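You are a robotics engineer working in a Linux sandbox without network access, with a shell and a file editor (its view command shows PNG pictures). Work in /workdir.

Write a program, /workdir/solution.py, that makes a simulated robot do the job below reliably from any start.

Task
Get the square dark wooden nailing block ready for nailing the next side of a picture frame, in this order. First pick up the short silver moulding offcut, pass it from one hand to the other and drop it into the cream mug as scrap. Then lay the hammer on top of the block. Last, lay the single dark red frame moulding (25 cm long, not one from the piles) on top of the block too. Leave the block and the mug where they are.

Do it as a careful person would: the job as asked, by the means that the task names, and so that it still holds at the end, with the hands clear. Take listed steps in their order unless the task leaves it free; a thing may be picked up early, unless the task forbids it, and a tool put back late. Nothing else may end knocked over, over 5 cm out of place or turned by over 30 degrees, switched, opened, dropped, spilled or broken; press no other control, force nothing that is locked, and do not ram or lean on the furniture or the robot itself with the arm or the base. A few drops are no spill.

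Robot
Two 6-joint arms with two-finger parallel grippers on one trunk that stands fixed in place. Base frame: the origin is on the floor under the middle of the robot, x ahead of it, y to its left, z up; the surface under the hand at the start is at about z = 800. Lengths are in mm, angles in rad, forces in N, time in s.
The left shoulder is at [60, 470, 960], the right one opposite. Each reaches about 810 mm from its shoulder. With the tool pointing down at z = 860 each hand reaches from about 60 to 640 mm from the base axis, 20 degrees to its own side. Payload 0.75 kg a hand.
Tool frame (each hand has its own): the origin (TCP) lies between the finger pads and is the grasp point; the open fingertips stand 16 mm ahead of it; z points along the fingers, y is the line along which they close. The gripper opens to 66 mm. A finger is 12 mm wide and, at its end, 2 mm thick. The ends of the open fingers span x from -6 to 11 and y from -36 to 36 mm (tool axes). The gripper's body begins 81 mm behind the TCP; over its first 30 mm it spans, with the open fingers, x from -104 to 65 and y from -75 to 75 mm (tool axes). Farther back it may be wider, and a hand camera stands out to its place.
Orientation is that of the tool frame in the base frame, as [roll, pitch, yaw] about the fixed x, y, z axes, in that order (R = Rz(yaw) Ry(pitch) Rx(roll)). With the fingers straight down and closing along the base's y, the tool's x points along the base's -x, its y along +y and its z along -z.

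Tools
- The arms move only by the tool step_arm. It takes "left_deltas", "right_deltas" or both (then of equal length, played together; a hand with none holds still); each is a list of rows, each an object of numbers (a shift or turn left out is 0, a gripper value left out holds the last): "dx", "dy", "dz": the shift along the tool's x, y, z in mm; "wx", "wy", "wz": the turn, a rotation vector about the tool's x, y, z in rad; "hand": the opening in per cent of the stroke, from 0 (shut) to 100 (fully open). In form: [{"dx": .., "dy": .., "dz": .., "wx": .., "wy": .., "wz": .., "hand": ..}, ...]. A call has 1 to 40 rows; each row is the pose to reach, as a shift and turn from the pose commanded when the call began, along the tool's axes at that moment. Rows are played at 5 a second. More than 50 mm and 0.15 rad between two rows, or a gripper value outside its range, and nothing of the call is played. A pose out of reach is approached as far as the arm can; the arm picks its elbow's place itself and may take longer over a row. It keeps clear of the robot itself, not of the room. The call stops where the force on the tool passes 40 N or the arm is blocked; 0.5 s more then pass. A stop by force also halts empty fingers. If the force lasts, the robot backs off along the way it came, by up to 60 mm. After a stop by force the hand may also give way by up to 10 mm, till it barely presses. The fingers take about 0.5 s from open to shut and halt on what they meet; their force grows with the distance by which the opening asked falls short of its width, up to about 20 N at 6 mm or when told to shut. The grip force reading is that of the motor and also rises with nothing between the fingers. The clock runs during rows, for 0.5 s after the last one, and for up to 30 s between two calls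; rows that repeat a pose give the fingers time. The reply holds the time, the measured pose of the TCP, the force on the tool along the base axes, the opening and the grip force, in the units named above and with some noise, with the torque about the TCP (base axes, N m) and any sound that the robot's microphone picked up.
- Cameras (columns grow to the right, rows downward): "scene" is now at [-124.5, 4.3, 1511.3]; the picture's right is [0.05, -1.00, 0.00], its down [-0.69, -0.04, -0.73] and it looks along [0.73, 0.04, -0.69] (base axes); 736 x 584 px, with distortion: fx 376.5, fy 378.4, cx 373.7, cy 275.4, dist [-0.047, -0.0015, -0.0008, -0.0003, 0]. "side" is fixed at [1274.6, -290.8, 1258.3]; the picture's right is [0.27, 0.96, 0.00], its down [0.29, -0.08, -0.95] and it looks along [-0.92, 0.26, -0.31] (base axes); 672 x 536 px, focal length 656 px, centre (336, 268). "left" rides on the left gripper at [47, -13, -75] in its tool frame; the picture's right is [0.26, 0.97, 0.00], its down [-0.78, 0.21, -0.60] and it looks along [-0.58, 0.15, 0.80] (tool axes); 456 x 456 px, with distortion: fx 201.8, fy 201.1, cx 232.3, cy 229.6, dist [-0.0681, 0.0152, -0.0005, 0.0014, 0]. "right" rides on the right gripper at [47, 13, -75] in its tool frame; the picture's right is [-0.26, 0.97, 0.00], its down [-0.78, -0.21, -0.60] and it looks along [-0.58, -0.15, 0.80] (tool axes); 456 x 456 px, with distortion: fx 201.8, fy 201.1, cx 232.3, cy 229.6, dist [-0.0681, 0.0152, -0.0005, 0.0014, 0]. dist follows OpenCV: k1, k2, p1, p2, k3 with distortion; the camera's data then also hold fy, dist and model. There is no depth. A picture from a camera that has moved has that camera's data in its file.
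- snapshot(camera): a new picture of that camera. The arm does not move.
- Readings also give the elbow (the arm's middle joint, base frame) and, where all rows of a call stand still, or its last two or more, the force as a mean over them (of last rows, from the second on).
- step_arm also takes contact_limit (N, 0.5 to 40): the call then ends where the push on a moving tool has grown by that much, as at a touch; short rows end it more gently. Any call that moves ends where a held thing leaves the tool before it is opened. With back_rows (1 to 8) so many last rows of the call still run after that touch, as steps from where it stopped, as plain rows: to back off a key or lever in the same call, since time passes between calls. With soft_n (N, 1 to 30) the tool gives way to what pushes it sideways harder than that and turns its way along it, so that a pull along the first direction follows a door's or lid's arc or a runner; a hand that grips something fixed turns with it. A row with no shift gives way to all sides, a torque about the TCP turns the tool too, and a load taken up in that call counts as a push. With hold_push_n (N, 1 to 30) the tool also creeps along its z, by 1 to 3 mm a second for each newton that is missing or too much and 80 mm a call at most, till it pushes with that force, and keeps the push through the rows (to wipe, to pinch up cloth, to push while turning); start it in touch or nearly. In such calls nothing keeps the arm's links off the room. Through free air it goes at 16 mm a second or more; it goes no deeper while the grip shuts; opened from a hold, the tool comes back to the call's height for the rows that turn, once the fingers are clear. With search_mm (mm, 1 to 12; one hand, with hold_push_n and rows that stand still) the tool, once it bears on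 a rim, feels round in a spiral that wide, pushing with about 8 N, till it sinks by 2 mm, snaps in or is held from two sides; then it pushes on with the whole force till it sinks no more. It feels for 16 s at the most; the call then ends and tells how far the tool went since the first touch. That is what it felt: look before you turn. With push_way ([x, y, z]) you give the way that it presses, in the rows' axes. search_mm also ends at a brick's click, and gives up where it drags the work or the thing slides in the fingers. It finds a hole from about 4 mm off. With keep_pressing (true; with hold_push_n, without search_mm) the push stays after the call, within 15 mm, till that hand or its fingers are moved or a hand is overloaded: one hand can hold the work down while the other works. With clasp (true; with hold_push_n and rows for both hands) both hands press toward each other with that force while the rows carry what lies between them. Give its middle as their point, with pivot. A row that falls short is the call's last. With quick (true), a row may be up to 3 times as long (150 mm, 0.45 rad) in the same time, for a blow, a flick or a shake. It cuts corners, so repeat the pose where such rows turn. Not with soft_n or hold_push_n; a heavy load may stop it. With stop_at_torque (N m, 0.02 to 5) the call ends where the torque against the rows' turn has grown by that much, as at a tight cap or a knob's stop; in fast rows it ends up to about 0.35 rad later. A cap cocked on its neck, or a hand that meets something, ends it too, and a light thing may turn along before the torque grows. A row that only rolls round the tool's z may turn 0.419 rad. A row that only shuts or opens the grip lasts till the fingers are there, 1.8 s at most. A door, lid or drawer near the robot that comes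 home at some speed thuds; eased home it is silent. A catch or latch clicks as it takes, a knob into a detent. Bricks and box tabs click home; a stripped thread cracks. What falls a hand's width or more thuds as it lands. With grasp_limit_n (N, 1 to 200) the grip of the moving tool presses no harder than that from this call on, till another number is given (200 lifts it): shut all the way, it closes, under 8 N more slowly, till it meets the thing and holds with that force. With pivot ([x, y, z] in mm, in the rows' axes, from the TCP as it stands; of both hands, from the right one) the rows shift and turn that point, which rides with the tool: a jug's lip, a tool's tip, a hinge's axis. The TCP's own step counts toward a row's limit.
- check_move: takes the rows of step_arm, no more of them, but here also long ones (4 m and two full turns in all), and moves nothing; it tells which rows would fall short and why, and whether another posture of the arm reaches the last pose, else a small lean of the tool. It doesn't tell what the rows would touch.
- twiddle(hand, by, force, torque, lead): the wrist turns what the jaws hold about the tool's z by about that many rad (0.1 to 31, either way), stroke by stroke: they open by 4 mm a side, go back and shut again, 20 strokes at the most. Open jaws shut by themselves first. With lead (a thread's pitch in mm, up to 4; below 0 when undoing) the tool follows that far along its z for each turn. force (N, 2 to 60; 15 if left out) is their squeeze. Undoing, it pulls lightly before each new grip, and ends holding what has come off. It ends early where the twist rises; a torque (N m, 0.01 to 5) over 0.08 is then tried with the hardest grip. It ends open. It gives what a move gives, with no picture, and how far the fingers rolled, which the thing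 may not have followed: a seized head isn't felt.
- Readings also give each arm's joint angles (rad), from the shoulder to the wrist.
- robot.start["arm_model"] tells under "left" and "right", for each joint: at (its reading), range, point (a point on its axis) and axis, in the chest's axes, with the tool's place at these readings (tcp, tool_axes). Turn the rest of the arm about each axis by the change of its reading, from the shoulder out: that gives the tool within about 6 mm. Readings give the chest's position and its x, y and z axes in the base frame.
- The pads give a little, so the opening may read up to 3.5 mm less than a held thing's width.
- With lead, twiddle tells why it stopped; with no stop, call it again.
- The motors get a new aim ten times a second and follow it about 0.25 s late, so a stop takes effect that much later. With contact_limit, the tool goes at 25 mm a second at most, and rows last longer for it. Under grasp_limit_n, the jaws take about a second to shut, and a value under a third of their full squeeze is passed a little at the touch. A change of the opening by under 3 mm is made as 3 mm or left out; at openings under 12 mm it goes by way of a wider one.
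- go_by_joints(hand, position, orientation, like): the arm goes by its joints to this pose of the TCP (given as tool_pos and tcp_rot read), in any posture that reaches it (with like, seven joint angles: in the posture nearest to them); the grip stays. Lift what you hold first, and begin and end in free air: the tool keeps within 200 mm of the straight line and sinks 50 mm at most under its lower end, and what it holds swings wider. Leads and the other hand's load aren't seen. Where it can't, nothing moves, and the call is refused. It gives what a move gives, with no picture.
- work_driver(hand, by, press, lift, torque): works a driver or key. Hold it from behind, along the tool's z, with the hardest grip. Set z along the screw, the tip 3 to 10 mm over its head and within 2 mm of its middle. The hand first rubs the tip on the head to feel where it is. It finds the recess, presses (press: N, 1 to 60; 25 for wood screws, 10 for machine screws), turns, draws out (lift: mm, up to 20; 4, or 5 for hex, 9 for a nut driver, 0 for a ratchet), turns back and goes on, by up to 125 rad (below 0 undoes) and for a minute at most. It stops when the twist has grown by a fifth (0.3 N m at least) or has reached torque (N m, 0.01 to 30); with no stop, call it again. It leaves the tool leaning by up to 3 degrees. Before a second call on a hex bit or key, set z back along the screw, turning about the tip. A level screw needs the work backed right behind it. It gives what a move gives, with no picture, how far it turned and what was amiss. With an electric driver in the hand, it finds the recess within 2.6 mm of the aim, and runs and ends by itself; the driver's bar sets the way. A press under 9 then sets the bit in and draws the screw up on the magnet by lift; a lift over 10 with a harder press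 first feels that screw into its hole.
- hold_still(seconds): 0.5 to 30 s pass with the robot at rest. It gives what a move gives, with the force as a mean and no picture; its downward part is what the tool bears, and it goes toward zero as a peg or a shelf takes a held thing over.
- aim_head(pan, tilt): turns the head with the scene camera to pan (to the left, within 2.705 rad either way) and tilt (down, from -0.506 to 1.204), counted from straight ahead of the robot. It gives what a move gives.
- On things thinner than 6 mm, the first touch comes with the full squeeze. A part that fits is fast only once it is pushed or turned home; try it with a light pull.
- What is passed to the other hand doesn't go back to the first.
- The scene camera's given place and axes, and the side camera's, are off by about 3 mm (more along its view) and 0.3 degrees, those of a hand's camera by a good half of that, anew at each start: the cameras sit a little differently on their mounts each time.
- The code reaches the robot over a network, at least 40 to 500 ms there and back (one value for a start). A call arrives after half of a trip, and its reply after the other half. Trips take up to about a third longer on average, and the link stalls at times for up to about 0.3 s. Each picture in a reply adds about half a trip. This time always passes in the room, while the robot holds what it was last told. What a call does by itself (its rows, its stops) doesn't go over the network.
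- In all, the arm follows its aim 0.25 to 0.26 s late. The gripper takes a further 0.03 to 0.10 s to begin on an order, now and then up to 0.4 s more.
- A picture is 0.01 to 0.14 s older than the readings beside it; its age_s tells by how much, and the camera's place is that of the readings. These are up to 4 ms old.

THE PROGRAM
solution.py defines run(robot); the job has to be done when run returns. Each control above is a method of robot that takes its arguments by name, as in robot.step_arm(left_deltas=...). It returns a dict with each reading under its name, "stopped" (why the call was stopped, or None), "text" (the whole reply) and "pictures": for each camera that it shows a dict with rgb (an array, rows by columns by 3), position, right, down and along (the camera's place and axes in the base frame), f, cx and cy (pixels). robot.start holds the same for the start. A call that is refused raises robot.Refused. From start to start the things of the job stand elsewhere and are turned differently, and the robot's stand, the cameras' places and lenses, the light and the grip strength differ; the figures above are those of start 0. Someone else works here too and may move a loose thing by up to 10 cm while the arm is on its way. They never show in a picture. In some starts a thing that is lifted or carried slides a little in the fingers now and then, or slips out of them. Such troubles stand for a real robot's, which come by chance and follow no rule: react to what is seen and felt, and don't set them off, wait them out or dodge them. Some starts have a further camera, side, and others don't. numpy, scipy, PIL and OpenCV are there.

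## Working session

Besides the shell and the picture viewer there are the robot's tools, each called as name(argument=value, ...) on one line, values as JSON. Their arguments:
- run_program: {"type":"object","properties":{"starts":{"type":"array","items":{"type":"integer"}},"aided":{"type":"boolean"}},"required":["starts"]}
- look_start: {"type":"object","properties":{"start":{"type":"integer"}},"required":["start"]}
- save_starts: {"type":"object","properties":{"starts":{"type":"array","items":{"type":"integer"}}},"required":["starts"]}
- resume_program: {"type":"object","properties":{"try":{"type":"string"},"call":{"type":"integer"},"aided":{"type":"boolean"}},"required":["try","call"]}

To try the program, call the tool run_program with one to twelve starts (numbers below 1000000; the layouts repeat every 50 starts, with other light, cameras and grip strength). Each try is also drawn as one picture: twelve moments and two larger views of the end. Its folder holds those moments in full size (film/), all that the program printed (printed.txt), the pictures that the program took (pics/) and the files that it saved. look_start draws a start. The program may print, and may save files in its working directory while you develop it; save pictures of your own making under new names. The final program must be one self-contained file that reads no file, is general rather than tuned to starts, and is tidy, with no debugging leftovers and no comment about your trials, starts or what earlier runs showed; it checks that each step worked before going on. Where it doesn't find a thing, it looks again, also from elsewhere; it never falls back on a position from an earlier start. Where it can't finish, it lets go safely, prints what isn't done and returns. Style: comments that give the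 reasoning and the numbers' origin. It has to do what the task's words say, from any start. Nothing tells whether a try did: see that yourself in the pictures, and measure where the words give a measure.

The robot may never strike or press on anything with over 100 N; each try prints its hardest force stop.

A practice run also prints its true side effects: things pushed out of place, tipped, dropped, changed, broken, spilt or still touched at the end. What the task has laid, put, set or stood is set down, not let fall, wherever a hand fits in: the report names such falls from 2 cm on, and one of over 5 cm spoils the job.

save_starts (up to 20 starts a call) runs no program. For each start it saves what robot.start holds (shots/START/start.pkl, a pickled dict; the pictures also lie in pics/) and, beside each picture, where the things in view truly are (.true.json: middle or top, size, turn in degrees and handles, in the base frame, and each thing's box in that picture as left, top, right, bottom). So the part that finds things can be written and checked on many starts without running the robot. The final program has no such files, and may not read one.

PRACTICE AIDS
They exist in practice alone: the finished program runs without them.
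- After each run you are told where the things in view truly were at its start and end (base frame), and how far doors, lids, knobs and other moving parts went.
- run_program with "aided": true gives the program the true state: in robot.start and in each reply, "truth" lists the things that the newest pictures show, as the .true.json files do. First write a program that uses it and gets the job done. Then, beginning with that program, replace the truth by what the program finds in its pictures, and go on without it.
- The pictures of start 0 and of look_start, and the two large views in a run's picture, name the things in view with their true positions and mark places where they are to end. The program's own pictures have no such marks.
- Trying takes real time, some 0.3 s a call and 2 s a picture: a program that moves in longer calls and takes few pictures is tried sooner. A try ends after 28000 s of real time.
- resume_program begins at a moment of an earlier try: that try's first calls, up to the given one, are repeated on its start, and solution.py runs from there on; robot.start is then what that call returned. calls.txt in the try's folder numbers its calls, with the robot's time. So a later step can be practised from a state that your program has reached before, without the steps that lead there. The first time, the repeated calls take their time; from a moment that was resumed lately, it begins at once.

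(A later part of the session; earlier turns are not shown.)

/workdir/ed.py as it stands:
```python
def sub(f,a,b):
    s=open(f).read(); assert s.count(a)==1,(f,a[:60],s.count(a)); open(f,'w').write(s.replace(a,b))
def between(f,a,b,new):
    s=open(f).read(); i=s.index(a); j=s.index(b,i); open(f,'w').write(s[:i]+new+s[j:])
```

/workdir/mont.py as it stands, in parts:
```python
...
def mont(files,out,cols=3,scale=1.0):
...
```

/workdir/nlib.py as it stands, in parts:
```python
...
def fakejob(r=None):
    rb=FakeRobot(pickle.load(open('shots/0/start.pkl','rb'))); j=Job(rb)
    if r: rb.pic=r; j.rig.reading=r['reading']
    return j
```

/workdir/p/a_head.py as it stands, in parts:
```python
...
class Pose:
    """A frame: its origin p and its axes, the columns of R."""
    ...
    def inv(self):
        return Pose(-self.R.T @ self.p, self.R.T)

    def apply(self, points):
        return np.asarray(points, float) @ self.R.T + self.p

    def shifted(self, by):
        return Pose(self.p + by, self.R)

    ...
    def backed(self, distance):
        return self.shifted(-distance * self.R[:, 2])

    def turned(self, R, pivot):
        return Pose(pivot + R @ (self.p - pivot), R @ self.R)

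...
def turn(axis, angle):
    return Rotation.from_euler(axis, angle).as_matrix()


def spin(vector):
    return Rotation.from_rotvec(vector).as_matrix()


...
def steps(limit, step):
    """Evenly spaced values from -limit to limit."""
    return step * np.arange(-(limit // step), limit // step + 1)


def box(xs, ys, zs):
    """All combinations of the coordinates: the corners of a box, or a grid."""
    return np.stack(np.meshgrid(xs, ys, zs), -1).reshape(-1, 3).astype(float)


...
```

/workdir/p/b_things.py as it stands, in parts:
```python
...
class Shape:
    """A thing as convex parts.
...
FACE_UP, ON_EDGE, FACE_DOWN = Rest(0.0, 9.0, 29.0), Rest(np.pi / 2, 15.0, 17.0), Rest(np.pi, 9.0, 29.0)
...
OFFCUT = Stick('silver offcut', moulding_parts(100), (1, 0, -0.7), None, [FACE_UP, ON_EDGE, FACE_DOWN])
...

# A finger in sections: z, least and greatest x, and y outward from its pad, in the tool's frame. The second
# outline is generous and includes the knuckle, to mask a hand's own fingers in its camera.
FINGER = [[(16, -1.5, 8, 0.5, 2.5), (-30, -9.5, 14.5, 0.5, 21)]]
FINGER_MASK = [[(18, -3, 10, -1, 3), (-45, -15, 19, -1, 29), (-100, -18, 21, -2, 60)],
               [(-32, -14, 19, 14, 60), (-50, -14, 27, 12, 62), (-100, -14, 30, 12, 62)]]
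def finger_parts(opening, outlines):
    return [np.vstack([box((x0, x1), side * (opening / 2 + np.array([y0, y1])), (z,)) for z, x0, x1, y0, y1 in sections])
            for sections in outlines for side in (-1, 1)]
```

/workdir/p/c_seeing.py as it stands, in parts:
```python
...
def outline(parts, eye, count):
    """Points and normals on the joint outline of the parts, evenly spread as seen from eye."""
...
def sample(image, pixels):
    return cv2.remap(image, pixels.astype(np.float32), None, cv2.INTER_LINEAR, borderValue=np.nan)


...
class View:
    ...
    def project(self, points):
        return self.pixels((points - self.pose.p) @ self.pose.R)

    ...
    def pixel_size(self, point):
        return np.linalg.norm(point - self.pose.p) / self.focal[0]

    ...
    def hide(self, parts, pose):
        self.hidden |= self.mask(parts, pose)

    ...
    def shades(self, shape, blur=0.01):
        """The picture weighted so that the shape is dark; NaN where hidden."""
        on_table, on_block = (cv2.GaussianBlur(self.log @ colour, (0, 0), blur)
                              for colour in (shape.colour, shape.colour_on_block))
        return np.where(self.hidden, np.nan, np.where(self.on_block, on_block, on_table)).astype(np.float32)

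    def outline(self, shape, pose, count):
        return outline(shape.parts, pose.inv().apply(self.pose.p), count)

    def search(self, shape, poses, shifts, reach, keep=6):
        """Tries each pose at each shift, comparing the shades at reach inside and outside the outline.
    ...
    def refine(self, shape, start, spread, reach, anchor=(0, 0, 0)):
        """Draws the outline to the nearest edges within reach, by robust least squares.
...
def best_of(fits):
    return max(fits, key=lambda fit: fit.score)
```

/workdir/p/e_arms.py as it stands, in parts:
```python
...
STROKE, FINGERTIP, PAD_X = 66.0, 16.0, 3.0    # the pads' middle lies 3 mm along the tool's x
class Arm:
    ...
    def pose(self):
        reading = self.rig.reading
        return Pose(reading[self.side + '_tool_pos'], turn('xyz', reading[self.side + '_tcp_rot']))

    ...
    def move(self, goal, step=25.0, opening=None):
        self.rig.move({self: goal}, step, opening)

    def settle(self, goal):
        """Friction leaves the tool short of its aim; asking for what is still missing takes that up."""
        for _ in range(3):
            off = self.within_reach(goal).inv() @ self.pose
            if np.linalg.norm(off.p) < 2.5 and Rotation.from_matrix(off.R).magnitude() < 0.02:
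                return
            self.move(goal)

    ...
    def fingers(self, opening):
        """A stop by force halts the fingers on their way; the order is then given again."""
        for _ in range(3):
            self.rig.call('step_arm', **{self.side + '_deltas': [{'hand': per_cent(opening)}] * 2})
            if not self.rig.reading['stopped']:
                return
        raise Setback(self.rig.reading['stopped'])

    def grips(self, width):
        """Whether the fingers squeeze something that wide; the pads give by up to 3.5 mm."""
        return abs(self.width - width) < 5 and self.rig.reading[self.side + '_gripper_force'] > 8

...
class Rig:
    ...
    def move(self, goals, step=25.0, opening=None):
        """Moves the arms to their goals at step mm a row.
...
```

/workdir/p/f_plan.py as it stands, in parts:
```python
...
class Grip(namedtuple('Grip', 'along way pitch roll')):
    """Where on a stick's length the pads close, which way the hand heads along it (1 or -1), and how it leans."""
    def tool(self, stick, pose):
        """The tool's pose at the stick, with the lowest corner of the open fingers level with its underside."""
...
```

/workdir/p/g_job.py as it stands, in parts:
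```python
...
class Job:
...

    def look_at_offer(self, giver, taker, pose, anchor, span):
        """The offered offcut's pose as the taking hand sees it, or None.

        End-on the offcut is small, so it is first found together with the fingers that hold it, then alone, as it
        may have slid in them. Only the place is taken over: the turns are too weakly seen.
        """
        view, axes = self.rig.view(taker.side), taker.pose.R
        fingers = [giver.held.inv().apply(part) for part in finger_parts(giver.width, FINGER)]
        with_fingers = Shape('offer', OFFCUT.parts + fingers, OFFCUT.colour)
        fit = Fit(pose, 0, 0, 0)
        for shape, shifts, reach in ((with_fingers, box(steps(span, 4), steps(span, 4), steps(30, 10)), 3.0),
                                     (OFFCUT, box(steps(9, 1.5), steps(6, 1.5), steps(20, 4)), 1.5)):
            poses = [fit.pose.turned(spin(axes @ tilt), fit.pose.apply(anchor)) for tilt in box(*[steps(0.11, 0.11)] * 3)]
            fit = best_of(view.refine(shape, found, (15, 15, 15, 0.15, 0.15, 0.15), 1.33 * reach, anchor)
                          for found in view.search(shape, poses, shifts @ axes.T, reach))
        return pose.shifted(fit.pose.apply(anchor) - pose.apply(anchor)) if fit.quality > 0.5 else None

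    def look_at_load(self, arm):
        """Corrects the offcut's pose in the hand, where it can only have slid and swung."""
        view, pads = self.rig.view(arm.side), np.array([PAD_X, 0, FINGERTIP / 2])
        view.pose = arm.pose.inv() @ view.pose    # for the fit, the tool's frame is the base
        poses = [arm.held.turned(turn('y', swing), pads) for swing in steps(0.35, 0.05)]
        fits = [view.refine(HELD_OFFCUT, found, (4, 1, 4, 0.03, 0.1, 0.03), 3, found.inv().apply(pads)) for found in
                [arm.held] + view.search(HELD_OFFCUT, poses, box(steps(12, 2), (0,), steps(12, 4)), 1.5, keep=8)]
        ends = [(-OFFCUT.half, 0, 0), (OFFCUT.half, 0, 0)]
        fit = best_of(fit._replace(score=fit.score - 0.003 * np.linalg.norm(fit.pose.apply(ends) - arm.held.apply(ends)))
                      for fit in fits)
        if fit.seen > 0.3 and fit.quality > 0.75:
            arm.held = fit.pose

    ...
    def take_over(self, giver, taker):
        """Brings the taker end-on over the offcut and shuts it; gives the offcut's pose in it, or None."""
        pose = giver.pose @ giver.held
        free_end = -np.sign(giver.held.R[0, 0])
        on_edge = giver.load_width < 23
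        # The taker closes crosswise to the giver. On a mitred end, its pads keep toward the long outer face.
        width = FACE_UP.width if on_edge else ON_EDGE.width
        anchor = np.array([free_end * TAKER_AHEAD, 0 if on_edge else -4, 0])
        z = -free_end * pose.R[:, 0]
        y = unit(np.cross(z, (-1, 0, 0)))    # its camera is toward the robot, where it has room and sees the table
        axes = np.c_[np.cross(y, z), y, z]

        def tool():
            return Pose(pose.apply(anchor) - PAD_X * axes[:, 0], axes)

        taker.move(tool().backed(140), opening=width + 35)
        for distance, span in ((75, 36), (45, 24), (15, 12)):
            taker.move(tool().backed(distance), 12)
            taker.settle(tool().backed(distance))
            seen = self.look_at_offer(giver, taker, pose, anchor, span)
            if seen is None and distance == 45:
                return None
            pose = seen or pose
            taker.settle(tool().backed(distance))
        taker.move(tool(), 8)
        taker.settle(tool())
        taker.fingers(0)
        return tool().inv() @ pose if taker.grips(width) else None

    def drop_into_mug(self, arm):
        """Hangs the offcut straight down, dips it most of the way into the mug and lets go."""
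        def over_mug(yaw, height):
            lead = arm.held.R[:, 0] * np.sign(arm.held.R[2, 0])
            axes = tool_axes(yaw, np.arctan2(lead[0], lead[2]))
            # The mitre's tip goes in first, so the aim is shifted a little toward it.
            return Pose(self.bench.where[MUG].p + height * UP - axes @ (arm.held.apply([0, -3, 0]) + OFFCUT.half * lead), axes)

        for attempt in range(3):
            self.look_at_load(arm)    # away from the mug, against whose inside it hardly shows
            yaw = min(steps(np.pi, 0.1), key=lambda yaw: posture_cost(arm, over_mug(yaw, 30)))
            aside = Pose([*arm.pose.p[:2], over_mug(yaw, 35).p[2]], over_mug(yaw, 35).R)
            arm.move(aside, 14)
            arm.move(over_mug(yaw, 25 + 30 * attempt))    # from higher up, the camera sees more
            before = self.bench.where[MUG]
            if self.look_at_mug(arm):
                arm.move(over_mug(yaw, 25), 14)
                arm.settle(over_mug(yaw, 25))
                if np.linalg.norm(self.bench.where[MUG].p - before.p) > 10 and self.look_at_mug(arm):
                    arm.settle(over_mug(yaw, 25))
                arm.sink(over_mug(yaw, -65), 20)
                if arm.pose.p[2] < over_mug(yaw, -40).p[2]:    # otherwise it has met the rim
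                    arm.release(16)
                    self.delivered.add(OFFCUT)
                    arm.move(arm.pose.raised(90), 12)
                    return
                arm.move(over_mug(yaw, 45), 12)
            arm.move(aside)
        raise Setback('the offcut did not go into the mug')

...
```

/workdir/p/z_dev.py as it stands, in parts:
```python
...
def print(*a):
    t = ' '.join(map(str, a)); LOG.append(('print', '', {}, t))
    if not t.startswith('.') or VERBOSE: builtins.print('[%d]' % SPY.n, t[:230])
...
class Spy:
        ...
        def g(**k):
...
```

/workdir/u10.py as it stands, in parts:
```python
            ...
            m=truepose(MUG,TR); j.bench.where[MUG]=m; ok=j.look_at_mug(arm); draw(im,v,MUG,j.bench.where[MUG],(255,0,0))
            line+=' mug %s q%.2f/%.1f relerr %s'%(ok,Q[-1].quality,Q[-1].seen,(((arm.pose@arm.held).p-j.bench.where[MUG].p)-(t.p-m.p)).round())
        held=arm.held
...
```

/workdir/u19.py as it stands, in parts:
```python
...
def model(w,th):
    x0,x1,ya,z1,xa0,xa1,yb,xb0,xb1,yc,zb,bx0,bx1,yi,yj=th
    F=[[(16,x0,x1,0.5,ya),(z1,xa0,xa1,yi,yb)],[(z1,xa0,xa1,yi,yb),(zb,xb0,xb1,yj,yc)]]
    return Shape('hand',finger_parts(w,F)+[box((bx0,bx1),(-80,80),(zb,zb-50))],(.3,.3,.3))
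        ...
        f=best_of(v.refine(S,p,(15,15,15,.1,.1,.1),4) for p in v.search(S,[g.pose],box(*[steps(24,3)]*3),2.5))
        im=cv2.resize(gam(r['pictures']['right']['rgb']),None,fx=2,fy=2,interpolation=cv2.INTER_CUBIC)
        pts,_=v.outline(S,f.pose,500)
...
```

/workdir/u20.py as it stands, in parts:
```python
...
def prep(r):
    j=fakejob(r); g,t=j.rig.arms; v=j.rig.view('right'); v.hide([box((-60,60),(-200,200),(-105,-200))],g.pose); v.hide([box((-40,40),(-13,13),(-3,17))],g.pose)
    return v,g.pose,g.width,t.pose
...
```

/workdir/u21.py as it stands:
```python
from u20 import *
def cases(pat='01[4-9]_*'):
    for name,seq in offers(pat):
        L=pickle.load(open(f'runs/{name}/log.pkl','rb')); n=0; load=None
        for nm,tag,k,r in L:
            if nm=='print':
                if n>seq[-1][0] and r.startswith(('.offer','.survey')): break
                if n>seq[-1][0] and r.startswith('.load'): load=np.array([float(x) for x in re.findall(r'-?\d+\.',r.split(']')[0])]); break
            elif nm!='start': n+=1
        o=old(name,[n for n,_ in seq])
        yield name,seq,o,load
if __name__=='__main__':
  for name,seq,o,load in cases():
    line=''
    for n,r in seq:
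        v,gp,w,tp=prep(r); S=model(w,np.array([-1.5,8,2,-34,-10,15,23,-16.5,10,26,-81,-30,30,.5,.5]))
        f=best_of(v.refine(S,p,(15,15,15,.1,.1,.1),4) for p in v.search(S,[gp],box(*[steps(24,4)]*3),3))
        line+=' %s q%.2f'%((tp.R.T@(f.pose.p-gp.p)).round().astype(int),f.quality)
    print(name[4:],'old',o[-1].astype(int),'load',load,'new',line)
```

```bash
cd /workdir && cat > u22.py <<'E'
from u21 import *
TH=np.array([-1.5,8,3,-35,-10,15,25,-16.5,10,28,-81,-30,30,1.5,1.5])
o=[]
for name,seq,old_,load in cases():
    line=''
    for n,r in seq[:3]:
        v,gp,w,tp=prep(r); S=model(w,TH); ax=tp.R
        poses=[gp.turned(spin(ax@t),gp.p) for t in box(*[steps(.11,.11)]*3)]
        f=best_of(v.refine(S,p,(15,15,15,.1,.1,.1),4) for p in v.search(S,poses,box(steps(36,4),steps(36,4),(0,))@ax.T,3))
        line+=' %s q%.2f/%.1f'%((tp.R.T@(f.pose.p-gp.p)).round().astype(int),f.quality,f.seen)
        if name[9:] in ('14','18','19','21') and len(o)<12 and n<100:
            im=cv2.resize(gam(r['pictures']['right']['rgb']),None,fx=2,fy=2,interpolation=cv2.INTER_CUBIC); im[cv2.resize(v.hidden.astype(np.uint8),None,fx=2,fy=2)>0,0]=120
            pts,_=v.outline(S,f.pose,500)
            for p in v.project(f.pose.apply(pts)): cv2.circle(im,tuple(int(x) for x in ((p+.5)*2).round()),1,(0,255,0),-1)
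            c=im[20:480,330:912].copy(); cv2.putText(c,f'{name} {n} q{f.quality:.2f} {(tp.R.T@(f.pose.p-gp.p)).round()}',(3,14),0,0.5,(255,0,0),1); o.append(c)
    print(name[4:],'old',old_[-1].astype(int),'true z',None if load is None else old_[-1][2]+load[2]-76,'new',line)
mont(o,'v/m.png',3,.7)
E
python u22.py
```

```text
start13 old [ -5  10 -10] true z -9.0 new  [ -6  13 -14] q0.83/0.4 [ -6  12 -11] q0.85/0.4 [-6 11 -9] q0.82/0.4
start14 old [25 -9  3] true z 3.0 new  [14 -9 -4] q0.79/0.5 [21 -1 -5] q0.76/0.4 [22 -1  0] q0.83/0.4
start18 old [ 12 -12   1] true z 1.0 new  [13  3  8] q0.68/0.5 [11 -2 -5] q0.89/0.4 [9 1 6] q0.75/0.4
start19 old [ 9  2 -4] true z -4.0 new  [ 5 17  9] q0.65/0.5 [ 4  3 -8] q0.85/0.4 [ 2 -1 -3] q0.80/0.4
start20 old [-2 -3  7] true z 8.0 new  [ 2 -1  3] q0.99/0.5 [3 1 2] q0.93/0.4 [4 2 7] q0.99/0.4
start9 old [-18   1   8] true z 0.0 new  [-7 11 -6] q0.97/0.4 [-7 12 -7] q0.97/0.4 [-7 11 -8] q0.92/0.4
start21 old [  83   77 -168] true z None new  [ 9  8 -8] q0.71/0.5 [10  4 -7] q0.82/0.5 [12  3 -7] q0.84/0.5
start21 old [ 59  52 -69] true z -54.0 new  [  9   6 -12] q0.72/0.5 [ 9  5 -7] q0.71/0.4 [10  6 -6] q0.82/0.5
start22 old [-6  7 -3] true z 0.0 new  [-7  3 -4] q0.91/0.4 [-7  4 -4] q0.87/0.4 [-5 10 -6] q0.89/0.4
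start23 old [ 4 -1 -1] true z -5.0 new  [  3   6 -13] q0.98/0.5 [  3   4 -10] q1.00/0.4 [  4   6 -12] q1.00/0.3
start24 old [-6 -2  1] true z -5.0 new  [-2  2 -4] q1.00/0.4 [-3  1 -2] q0.99/0.4 [-3  2 -5] q1.00/0.4
start26 old [-10  -3  18] true z 13.0 new  [-6  3  0] q0.98/0.4 [-3  4  3] q1.00/0.4 [-2  8  1] q1.00/0.4
start27 old [-1 -1 -6] true z -6.0 new  [-2  6 -1] q0.94/0.4 [ 0  6 -8] q0.86/0.4 [-3  3 -2] q0.96/0.3
start28 old [-14 -22  26] true z 21.0 new  [ 1 -3 -5] q0.98/0.4 [ 1 -2 -7] q1.00/0.4 [ 0  0 -7] q0.98/0.3
```

View /workdir/v/m.png

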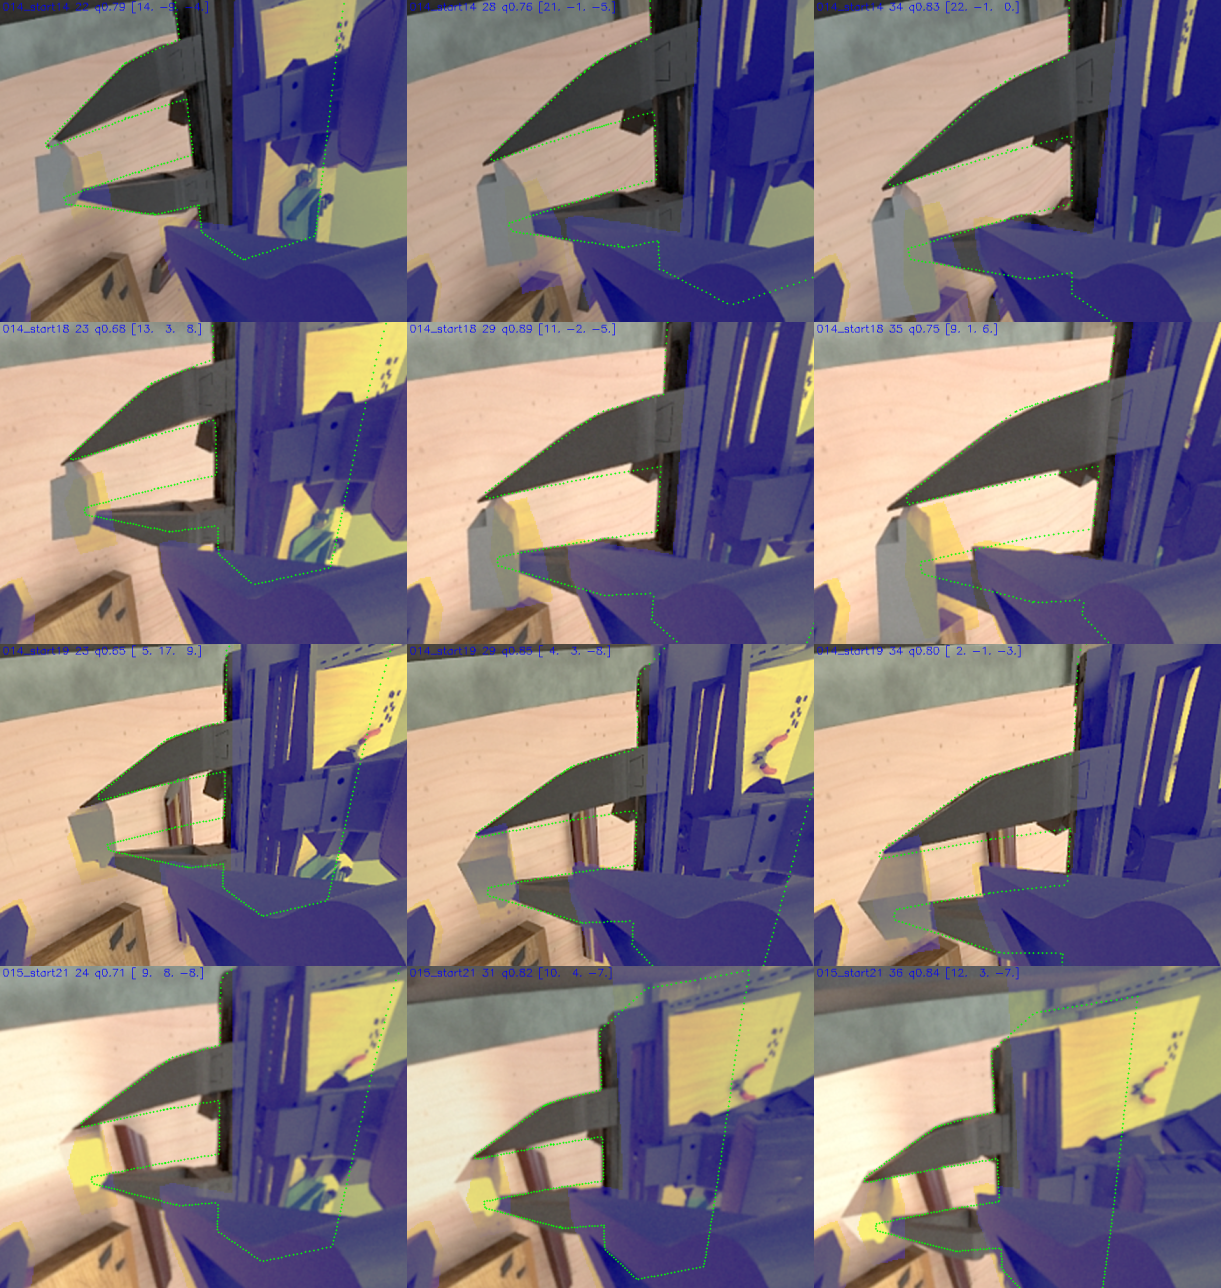

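```bash
cd /workdir && cat > u23.py <<'E'
from u21 import *
o=[]
for name,seq,old_,load in cases():
    n,r=seq[0]; v,gp,w,tp=prep(r); rel=gp.inv()@v.pose
    print(name,'w',w,'F',r['reading']['left_gripper_force'],'cam in giver',rel.p.round(),'f',v.focal[0])
    if name[9:] in ('14','18','23','24'):
        im=cv2.resize(gam(r['pictures']['right']['rgb']),None,fx=4,fy=4,interpolation=cv2.INTER_CUBIC); o.append(im[150:750,700:1500])
mont(o,'v/m.png',2,.8)
E
python u23.py
```

```text
014_start13 w 29.1 F 30.2 cam in giver [-186.  -41.   -6.] f 201.8
014_start14 w 29.2 F 29.3 cam in giver [-187.  -41.   -6.] f 201.8
014_start18 w 28.8 F 33.1 cam in giver [-186.  -40.   -6.] f 201.8
014_start19 w 28.9 F 32.8 cam in giver [-192.  -48.   -7.] f 201.8
014_start20 w 29.0 F 32.8 cam in giver [-188.  -41.   -7.] f 201.8
014_start9 w 28.8 F 32.4 cam in giver [-190.  -47.   -6.] f 201.8
015_start21 w 29.0 F 27.9 cam in giver [-187.  -49.   -7.] f 201.8
015_start21 w 29.0 F 28.5 cam in giver [-190.  -48.   -8.] f 201.8
015_start22 w 29.0 F 28.2 cam in giver [-185.  -40.   -6.] f 201.8
015_start23 w 29.2 F 22.4 cam in giver [-188.  -46.   -6.] f 201.8
015_start24 w 29.1 F 20.9 cam in giver [-188.  -38.   -8.] f 201.8
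015_start26 w 28.7 F 32.7 cam in giver [-188.  -47.   -8.] f 201.8
015_start27 w 16.9 F 26.8 cam in giver [-191.  -42.  -13.] f 201.8
015_start28 w 28.8 F 28.9 cam in giver [-188.  -47.   -8.] f 201.8
```

View /workdir/v/m.png

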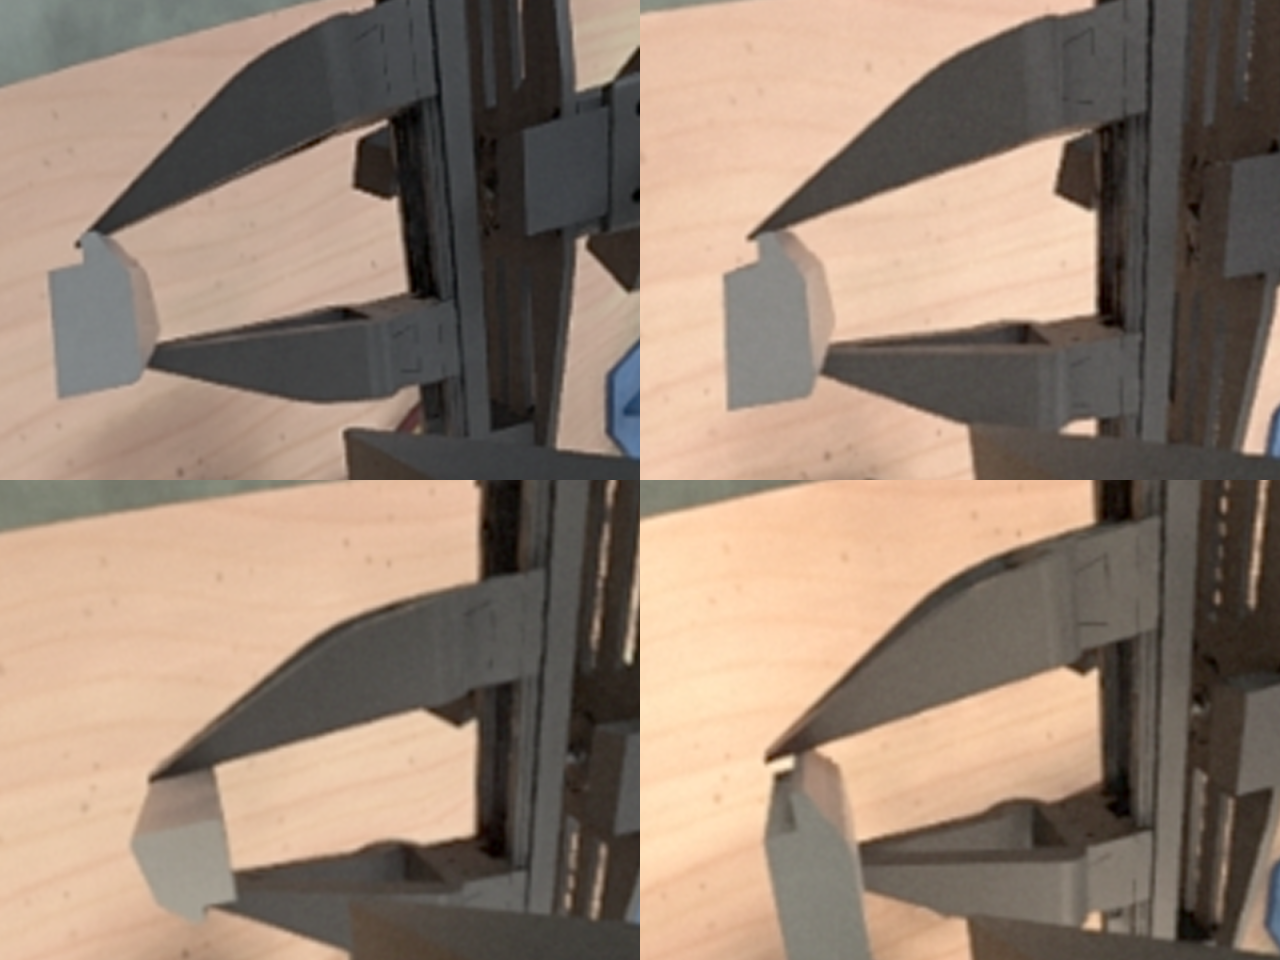

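```bash
cd /workdir && cat > u24.py <<'E'
from u21 import *
TH=np.array([-1.5,8,2.5,-38,-16,22,27,-24,30,31,-81,-30,30,3,6.])
D=[]
for name,seq,old_,load in cases():
    for n,r in seq[:2]:
        v,gp,w,tp=prep(r); S=model(w,TH); ax=tp.R
        poses=[gp.turned(spin(ax@t),gp.p) for t in box(*[steps(.11,.11)]*3)]
        f=best_of(v.refine(S,p,(15,15,15,.1,.1,.1),4) for p in v.search(S,poses,box(steps(36,4),steps(36,4),(0,))@ax.T,3))
        img=v.shades(S); v.shades=lambda *a,img=img:img
        D.append(dict(v=v,img=img,gp=gp,w=w,tp=tp,pose=f.pose,name=name))
def contrast(d,S,pose):
    v=d['v']; pts,nr=v.outline(S,pose,300); px=v.pixel_size(pose.p)
    c=sample(d['img'],v.project(pose.apply(pts+1.1*px*nr))[None])[0]-sample(d['img'],v.project(pose.apply(pts-1.1*px*nr))[None])[0]
    return np.nanmean(np.tanh(c/.5))
def cost(t,sub):
    P=[d['v'].refine(model(d['w'],t),d['pose'],(15,15,15,.1,.1,.1),2.5).pose for d in sub]
    return np.mean([contrast(d,model(d['w'],t),p) for d,p in zip(sub,P)]),P
t0=time.time()
for it in range(6):
    sub=D[it%2::2]; b,P=cost(TH,sub)
    for i in (14,13,8,7,5,4,9,6,3,2,12):
        for s in (1,-1):
            while time.time()-t0<480:
                t=TH.copy(); t[i]+=s*(1 if i in(2,6,9,13,14) else 3); c,Q=cost(t,sub)
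                if c>b+1.5e-3:
                    b,TH=c,t
                    for d,p in zip(sub,Q): d['pose']=p
                else: break
    off=np.array([d['tp'].R.T@(d['pose'].p-d['gp'].p) for d in sub])
    print(TH.tolist(),'%.3f'%b,off.mean(0).round(1),off.std(0).round(1),flush=True)
    if time.time()-t0>480: break
E
OMP_NUM_THREADS=1 timeout 570 python u24.py
```

```text
[-1.5, 8.0, 2.5, -38.0, -16.0, 22.0, 27.0, -18.0, 12.0, 31.0, -81.0, -30.0, 30.0, 7.0, 6.0] 0.817 [-1.6  1.7  7.6] [7.8 5.8 6.2]
[-1.5, 8.0, 2.5, -38.0, -16.0, 22.0, 27.0, -18.0, 15.0, 31.0, -81.0, -30.0, 30.0, 6.0, 6.0] 0.811 [-0.1  2.3  4.3] [7.8 4.7 3.5]
[-1.5, 8.0, 2.5, -38.0, -13.0, 22.0, 27.0, -18.0, 15.0, 31.0, -81.0, -30.0, 30.0, 7.0, 8.0] 0.819 [-1.8  1.4  7.1] [8.  5.7 7.3]
[-1.5, 8.0, 2.5, -38.0, -16.0, 22.0, 27.0, -18.0, 15.0, 31.0, -81.0, -30.0, 30.0, 6.0, 6.0] 0.816 [-0.8  1.3  6.9] [7.8 4.9 4.7]
[-1.5, 8.0, 2.5, -38.0, -16.0, 22.0, 27.0, -21.0, 15.0, 31.0, -81.0, -30.0, 30.0, 7.0, 8.0] 0.821 [-1.7  1.8  7.7] [7.9 5.9 6.9]
[-1.5, 8.0, 2.5, -38.0, -16.0, 22.0, 27.0, -21.0, 15.0, 31.0, -81.0, -30.0, 30.0, 6.0, 6.0] 0.819 [-0.9  1.2  7.6] [7.7 5.1 5.2]
```

```bash
cd /workdir && cat > u25.py <<'E'
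from u21 import *
TH=np.array([-1.5,8,2.5,-36,-15,21,25.5,-19,15,29,-81,-30,30,5,5.5])
def held_of(name,n0):
    L=pickle.load(open(f'runs/{name}/log.pkl','rb')); n=0
    for nm,tag,k,r in L:
        if nm=='print':
            if r.startswith('.lifted left') and n<n0: m=re.match(r'.lifted left w(-?1) p(\d+) r(-?\d+) sil.* r(-?\d+)\|',r); way,p,ro,rl=map(int,m.groups())
        elif nm!='start': n+=1
    rest=ON_EDGE if abs(rl)>60 and abs(rl)<120 else FACE_DOWN if abs(rl)>120 else FACE_UP
    pose=Pose([0,0,0],turn('x',rest.roll)); return Grip(-way*13,way,np.radians(p),np.radians(ro)).tool(OFFCUT,pose).inv()@pose
if __name__=='__main__':
  for name,seq,old_,load in cases():
    line=''; held=held_of(name,seq[0][0]); fe=-np.sign(held.R[0,0]); an=held.apply([fe*26,-4,0])
    for n,r in seq[:3]:
        v,gp,w,tp=prep(r); S=model(w,TH); ax=tp.R
        poses=[gp.turned(spin(ax@t),gp.p) for t in box(*[steps(.11,.11)]*3)]
        f=best_of(v.refine(S,p,(15,15,15,.1,.1,.1),4) for p in v.search(S,poses,box(steps(36,4),steps(36,4),(0,))@ax.T,3))
        rot=np.degrees(ax.T@Rotation.from_matrix(f.pose.R@gp.R.T).as_rotvec()).round().astype(int)
        line+=' %s%s %.2f'%((tp.R.T@(f.pose.apply(an)-gp.apply(an))).round().astype(int),rot,f.quality)
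    print(name[9:],old_[-1].astype(int),None if load is None else (load-[3,0,76]).astype(int),'|',line)
E
python u25.py
```

```text
13 [ -5  10 -10] [-1 -2  1] |  [-4 14 -6][ 0 -7  4] 0.82 [-3 15 -9][ 4 -6  4] 0.84 [-3 13 -7][ 5 -6  4] 0.76
14 [25 -9  3] [-5  1  0] |  [16 -3 -2][ 9 -4 -2] 0.93 [24  2  2][ 7 -7 -1] 0.94 [24  0  3][ 4 -7  0] 0.91
18 [ 12 -12   1] [0 0 0] |  [13 -5  0][-2 -4  3] 0.90 [15 -5 -4][ 0 -7  5] 0.95 [14 -6 -3][-1 -7  5] 0.90
19 [ 9  2 -4] [-14  -1   0] |  [ 10   9 -12][ 4 -8  4] 0.91 [8 0 1][-3 -9  3] 0.94 [ 9  4 -6][ 1 -9  5] 0.93
20 [-2 -3  7] [9 1 1] |  [1 4 7][ 7 -3 -6] 0.96 [3 7 4][ 8 -1 -5] 0.93 [2 5 8][ 5  0 -5] 0.97
9 [-18   1   8] [14  0 -8] |  [-13  14  -7][4 9 0] 0.94 [-14   9  -1][-2  9 -2] 0.96 [-14  13  -7][ 3 10  0] 0.92
21 [  83   77 -168] None |  [14  9 -8][ 5 -7  6] 0.92 [13  2  2][ 1 -7  5] 0.83 [14  5 -3][ 5 -7  6] 0.87
21 [ 59  52 -69] [-13  -3  15] |  [13  4 -2][ 1 -7  5] 0.87 [13  4 -2][ 1 -8  5] 0.90 [14  5 -4][ 3 -6  6] 0.87
22 [-6  7 -3] [1 1 3] |  [-7 13 -8][10  1  0] 0.86 [-9 10 -2][ 7  0 -2] 0.84 [-9  6  1][ 0  0 -3] 0.86
23 [ 4 -1 -1] [-3 -1 -4] |  [3 1 0][-1 -4  2] 0.92 [ 2  4 -5][ 1 -1  3] 0.95 [ 2  4 -7][1 0 3] 1.00
24 [-6 -2  1] [11 -1 -6] |  [-6  1  1][-2  3 -1] 1.00 [-6  3 -3][0 3 0] 0.96 [-6  6 -9][3 4 1] 0.99
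26 [-10  -3  18] [ 7 -2 -5] |  [-9  6  7][ 6 -1 -6] 1.00 [-5 11  1][ 8  1 -5] 0.96 [-6  9  6][ 5  2 -6] 1.00
27 [-1 -1 -6] [-1  1  0] |  [  2  13 -12][ 4 -3  5] 0.95 [ 0  4 -2][-3 -4  4] 0.94 [-2 -1 -1][-8 -3  2] 0.94
28 [-14 -22  26] [ 7 -1 -5] |  [ 0 -2 -1][ 1 -2 -2] 1.00 [-3 -5  0][-2  0 -2] 1.00 [-1  1 -9][ 4  0 -1] 1.00
```

```bash
cd /workdir && cat > u26.py <<'E'
from u25 import *
o=[]
for name,seq,old_,load in cases():
    if name[9:] not in ('9','14','20','24','26','27','28','19','23'): continue
    held=held_of(name,seq[0][0])
    for n,r in seq[1:2]:
        v,gp,w,tp=prep(r); S=model(w,TH); ax=tp.R
        poses=[gp.turned(spin(ax@t),gp.p) for t in box(*[steps(.11,.11)]*3)]
        f=best_of(v.refine(S,p,(15,15,15,.1,.1,.1),4) for p in v.search(S,poses,box(steps(36,4),steps(36,4),(0,))@ax.T,3))
        im=cv2.resize(gam(r['pictures']['right']['rgb']),None,fx=2,fy=2,interpolation=cv2.INTER_CUBIC)
        for s,p,c in ((S,f.pose,(0,255,0)),(OFFCUT,f.pose@held,(0,0,255))):
            pts,_=v.outline(s,p,500 if s is S else 80)
            for q in v.project(p.apply(pts)): cv2.circle(im,tuple(int(x) for x in ((q+.5)*2).round()),1,c,-1)
        c=im[60:460,330:830].copy(); cv2.putText(c,f'{name} {n} q{f.quality:.2f}',(3,14),0,0.5,(255,0,0),1); o.append(c)
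mont(o,'v/m.png',3,.9)
E
python u26.py
```

```text
(no output)
```

View /workdir/v/m.png

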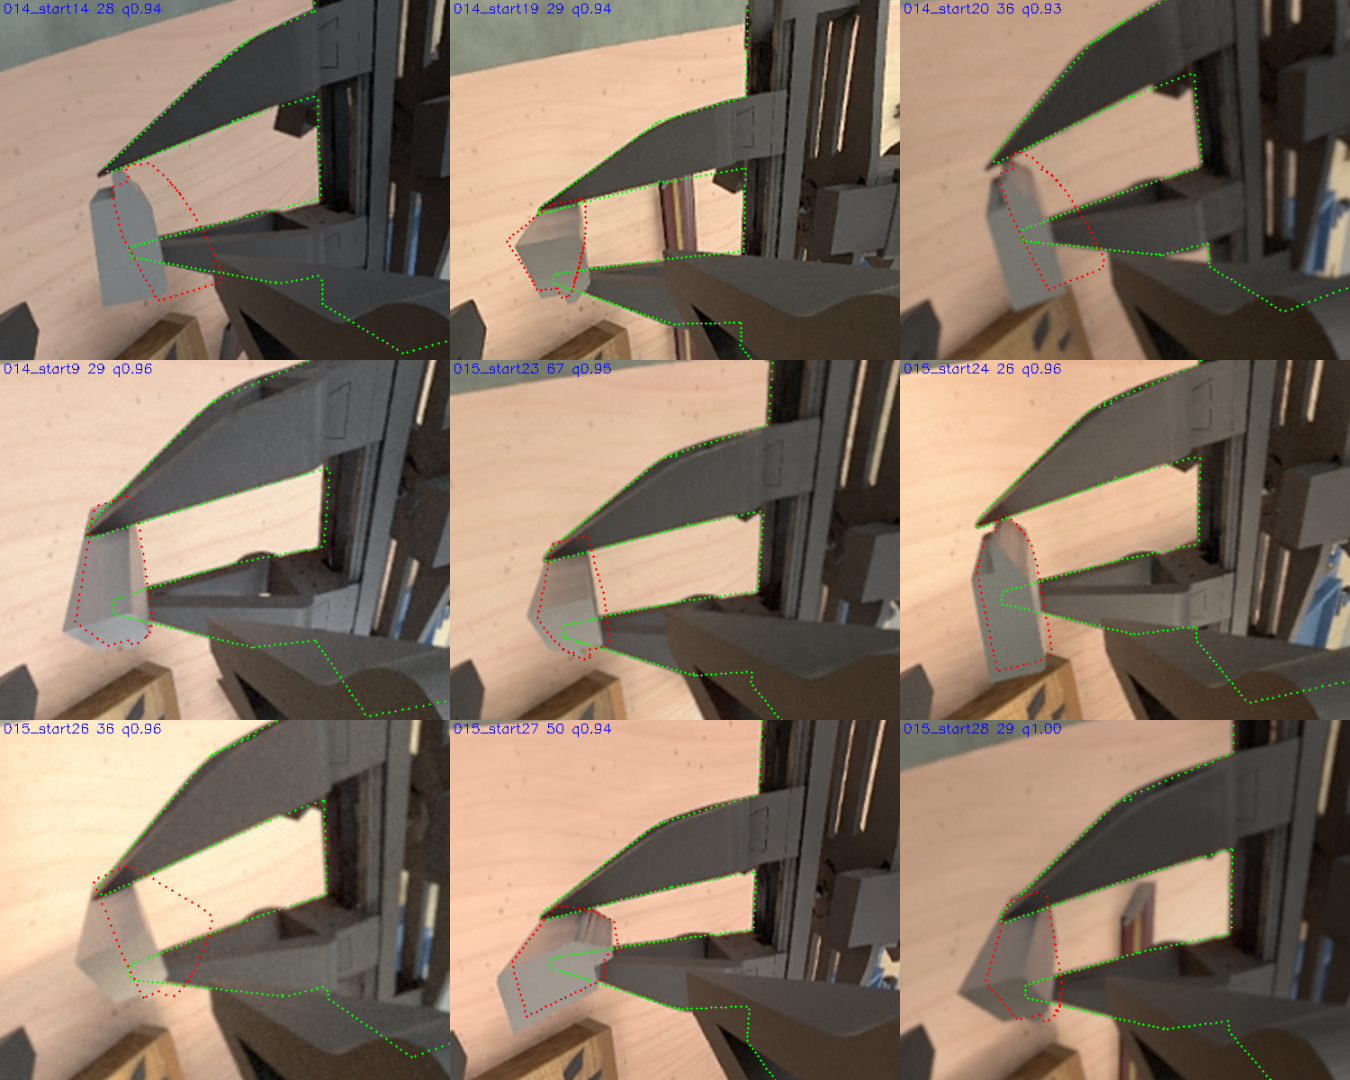

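```bash
cd /workdir && python - <<'E'
from ed import *
between('p/b_things.py','# A finger in sections','FINGER_MASK =','''# A finger in sections: z, least and greatest x, and y outward from its pad, in the tool's frame, as measured in the
# hands' pictures. The second outline is generous and includes the knuckle, to mask a hand's fingers in its own camera.
FINGER = [[(16, -1.5, 8, 0.5, 2.5), (-36, -15, 21, 5, 25.5)], [(-36, -15, 21, 5, 25.5), (-81, -19, 15, 5.5, 29)]]
''')
sub('p/b_things.py','''for side in (-1, 1)]
''','''for side in (-1, 1)]


def hand_shape(opening):
    """The black fingers and the rail that they run on."""
    return Shape('hand', finger_parts(opening, FINGER) + [box((-30, 30), (-80, 80), (-81, -131))], (0.3, 0.3, 0.3))
''')
between('p/g_job.py','    def look_at_offer(','    def look_at_load(','''    def look_at_offer(self, giver, taker, hand, span):
        """The giving hand's pose as the taking hand sees it within span of hand, or None.

        The offcut itself is no mark to go by: end-on it is small, and it may mirror the table or the lamp.
        """
        view, axes, shape = self.rig.view(taker.side), taker.pose.R, hand_shape(giver.width)
        view.hide([box((-60, 60), (-200, 200), (-105, -200))], hand)    # the wrist, which is not in the model
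        view.hide(OFFCUT.parts, hand @ giver.held)
        # From this side a turn about the base's x hardly shows, so that one is left as read.
        poses = [Pose(hand.p, spin(axes @ tilt) @ giver.pose.R) for tilt in box((0,), steps(0.11, 0.11), steps(0.11, 0.11))]
        fit = best_of(view.refine(shape, found, (15, 15, 15, 0.01, 0.1, 0.1), 4) for found in
                      view.search(shape, poses, box(steps(span, 3), steps(span, 3), (0,)) @ axes.T, 3))
        # The readings of the two hands disagree by up to 25 mm.
        return fit.pose if fit.quality > 0.65 and np.linalg.norm(fit.pose.p - giver.pose.p) < 45 else None

''')
between('p/g_job.py','        def tool():\n','    def drop_into_mug','''        def tool():
            return Pose((hand @ giver.held).apply(anchor) - PAD_X * axes[:, 0], axes)

        taker.move(tool().backed(140), opening=STROKE)
        for distance, span in ((75, 36), (45, 24), (15, 12)):
            taker.move(tool().backed(distance), 12)
            taker.settle(tool().backed(distance))
            seen = self.look_at_offer(giver, taker, hand, span)
            if seen is None and distance == 45:
                return None
            hand = seen or hand
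            taker.settle(tool().backed(distance))
        taker.move(tool(), 8)
        taker.settle(tool())
        taker.fingers(0)
        offcut = giver.pose @ giver.held    # the pads turn it to their own axes, whatever the error of the readings
        return tool().inv() @ offcut.shifted((hand @ giver.held).apply(anchor) - offcut.apply(anchor)) if taker.grips(width) else None

''')
sub('p/g_job.py','''        pose = giver.pose @ giver.held
        free_end''','''        hand, free_end''')
sub('p/g_job.py','hand, free_end = -np.sign(giver.held.R[0, 0])','hand, free_end = giver.pose, -np.sign(giver.held.R[0, 0])')
sub('p/g_job.py','z = -free_end * pose.R[:, 0]','z = -free_end * (hand @ giver.held).R[:, 0]')
E
cat > u27.py <<'E'
from u25 import *
for name,seq,old_,load in cases(sys.argv[1]):
    held=held_of(name,seq[0][0]); fe=-np.sign(held.R[0,0]); an=held.apply([fe*26,-4,0]); line=''; hand=None
    for (n,r),span in zip(seq[:3],(36,24,12)):
        j=fakejob(r); g,t=j.rig.arms; g.held=held; hand=hand or g.pose; Q=[]
        import nlib; nlib.best_of=lambda f:(Q.append(max(f,key=lambda f:f.score)),Q[-1])[1]
        seen=j.look_at_offer(g,t,hand,span); hand=seen or hand
        rot=np.degrees(t.pose.R.T@Rotation.from_matrix(hand.R@g.pose.R.T).as_rotvec()).round().astype(int)
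        line+=' %s%s %.2f'%((t.pose.R.T@(hand.apply(an)-g.pose.apply(an))).round().astype(int),rot,Q[-1].quality)
    print(name[9:],old_[-1].astype(int),'|',line)
E
python u27.py '01[0145]_*' 2>&1 | cut -c1-130
```

```text
1 [ 2  0 -3] |  [ 1  0 -2][ 0 -4  2] 0.96 [ 1  0 -4][ 0 -3  3] 0.98 [ 0 -1 -6][ 0 -3  3] 0.99
15 [-9  1  2] |  [-8 -3  9][ 0  3 -5] 0.97 [-7 -3  8][ 0  2 -5] 0.93 [-7 -1  7][ 0  3 -5] 0.92
17 [-10   1  10] |  [-14   1  15][ 0 -3 -6] 0.90 [-11   2  16][ 0 -4 -5] 0.92 [-10   3  13][ 0 -2 -6] 0.90
2 [-8  0 13] |  [-5  7  1][0 3 2] 0.96 [-5  7 -2][0 3 2] 1.00 [-6  6 -3][0 4 2] 1.00
3 [-14  -1   2] |  [-9 11 -8][0 3 2] 0.94 [-10   8  -7][0 3 1] 0.92 [-10   8  -8][0 3 2] 0.98
5 [ 18 -15  11] |  [ 13 -10   6][ 0 -4 -2] 0.88 [19 -7  5][ 0 -6  0] 0.96 [19 -8  4][ 0 -6  0] 0.89
10 [ 6 -7  4] |  [  4 -11  12][ 0 -4  3] 0.94 [  5 -10   9][ 0 -3  3] 0.92 [ 5 -9  7][ 0 -3  3] 0.92
12 [ 6 -3 13] |  [ 5 -7 17][ 0 -5 -1] 0.94 [ 9 -4 15][ 0 -6 -1] 0.88 [ 9 -3 12][ 0 -4 -1] 0.88
13 [ -4  10 -10] |  [-5 10 -4][ 0 -6  4] 0.87 [-4 13 -9][ 0 -5  4] 0.92 [-3 11 -5][ 0 -7  3] 0.91
16 [-5  0  7] |  [-3  7  3][ 0 -4  1] 0.96 [-4  7  2][ 0 -2  1] 0.93 [-4  6  1][ 0 -1  1] 0.95
6 [ 11 -15  16] |  [ 11 -26  24][ 0 -3 -5] 0.93 [ 12 -16  15][ 0  1 -5] 0.90 [  9 -15  17][ 0  1 -7] 0.99
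7 [-12   1  -8] |  [ -8  12 -11][0 1 3] 1.00 [-8 10 -8][0 0 3] 0.95 [ -9  10 -10][0 0 3] 0.94
9 [-16   1   8] |  [-14  10   1][ 0  8 -2] 0.95 [-14  10  -1][ 0  9 -2] 1.00 [-14   9  -4][ 0  9 -1] 0.96
13 [ -5  10 -10] |  [-5 10 -4][ 0 -6  3] 0.84 [-5 10 -3][ 0 -6  3] 0.95 [-4 10 -4][ 0 -6  3] 0.92
14 [25 -9  3] |  [ 14 -13  13][ 0 -3 -2] 0.83 [23 -6 12][ 0 -7 -1] 0.95 [23 -5 10][ 0 -7 -1] 0.89
18 [ 12 -12   1] |  [15 -3 -4][ 0 -5  4] 0.92 [14 -4 -3][ 0 -7  5] 0.96 [15 -5 -5][ 0 -7  5] 0.91
19 [ 9  2 -4] |  [10  5 -3][ 0 -9  4] 0.92 [10  3 -3][  0 -10   4] 0.91 [ 9  3 -4][ 0 -9  5] 0.88
20 [-2 -3  7] |  [ 0 -4 18][ 0 -4 -7] 0.97 [ 1 -3 18][ 0 -3 -6] 0.91 [ 0 -1 16][ 0 -1 -7] 0.93
9 [-18   1   8] |  [-15  10   1][ 0  8 -2] 0.95 [-14  10   0][ 0  8 -2] 1.00 [-14  10  -5][ 0 10  0] 0.98
21 [  83   77 -168] |  [12  3  0][ 0 -7  5] 0.89 [12  1  3][ 0 -7  5] 0.84 [13 -1  3][ 0 -7  5] 0.83
21 [ 59  52 -69] |  [12  3  0][ 0 -7  5] 0.88 [13  3  0][ 0 -8  5] 0.88 [13  0  1][ 0 -7  5] 0.87
22 [-6  7 -3] |  [-11   1   7][ 0 -1 -4] 0.93 [-10   1   8][ 0 -2 -4] 0.88 [-10   4   7][ 0  0 -4] 0.89
23 [ 4 -1 -1] |  [ 2  3 -1][ 0 -2  2] 0.93 [ 2  2 -3][ 0 -1  2] 0.97 [ 2  3 -5][ 0 -1  2] 0.98
24 [-6 -2  1] |  [-5  3 -1][ 0  3 -1] 0.98 [-6  3 -3][0 3 0] 0.97 [-6  3 -5][0 3 0] 0.99
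26 [-10  -3  18] |  [-11  -1  16][ 0  0 -7] 0.97 [-7  1 13][ 0  0 -7] 0.93 [-8  3 12][ 0  2 -7] 1.00
27 [-1 -1 -6] |  [ 2  8 -5][ 0 -5  4] 1.00 [ 0  7 -6][ 0 -3  3] 1.00 [  0   6 -10][ 0 -3  4] 1.00
28 [-14 -22  26] |  [-1 -4  1][ 0 -1 -2] 0.99 [-2 -3 -2][ 0  0 -2] 0.99 [-3 -3 -3][ 0  1 -2] 1.00
```

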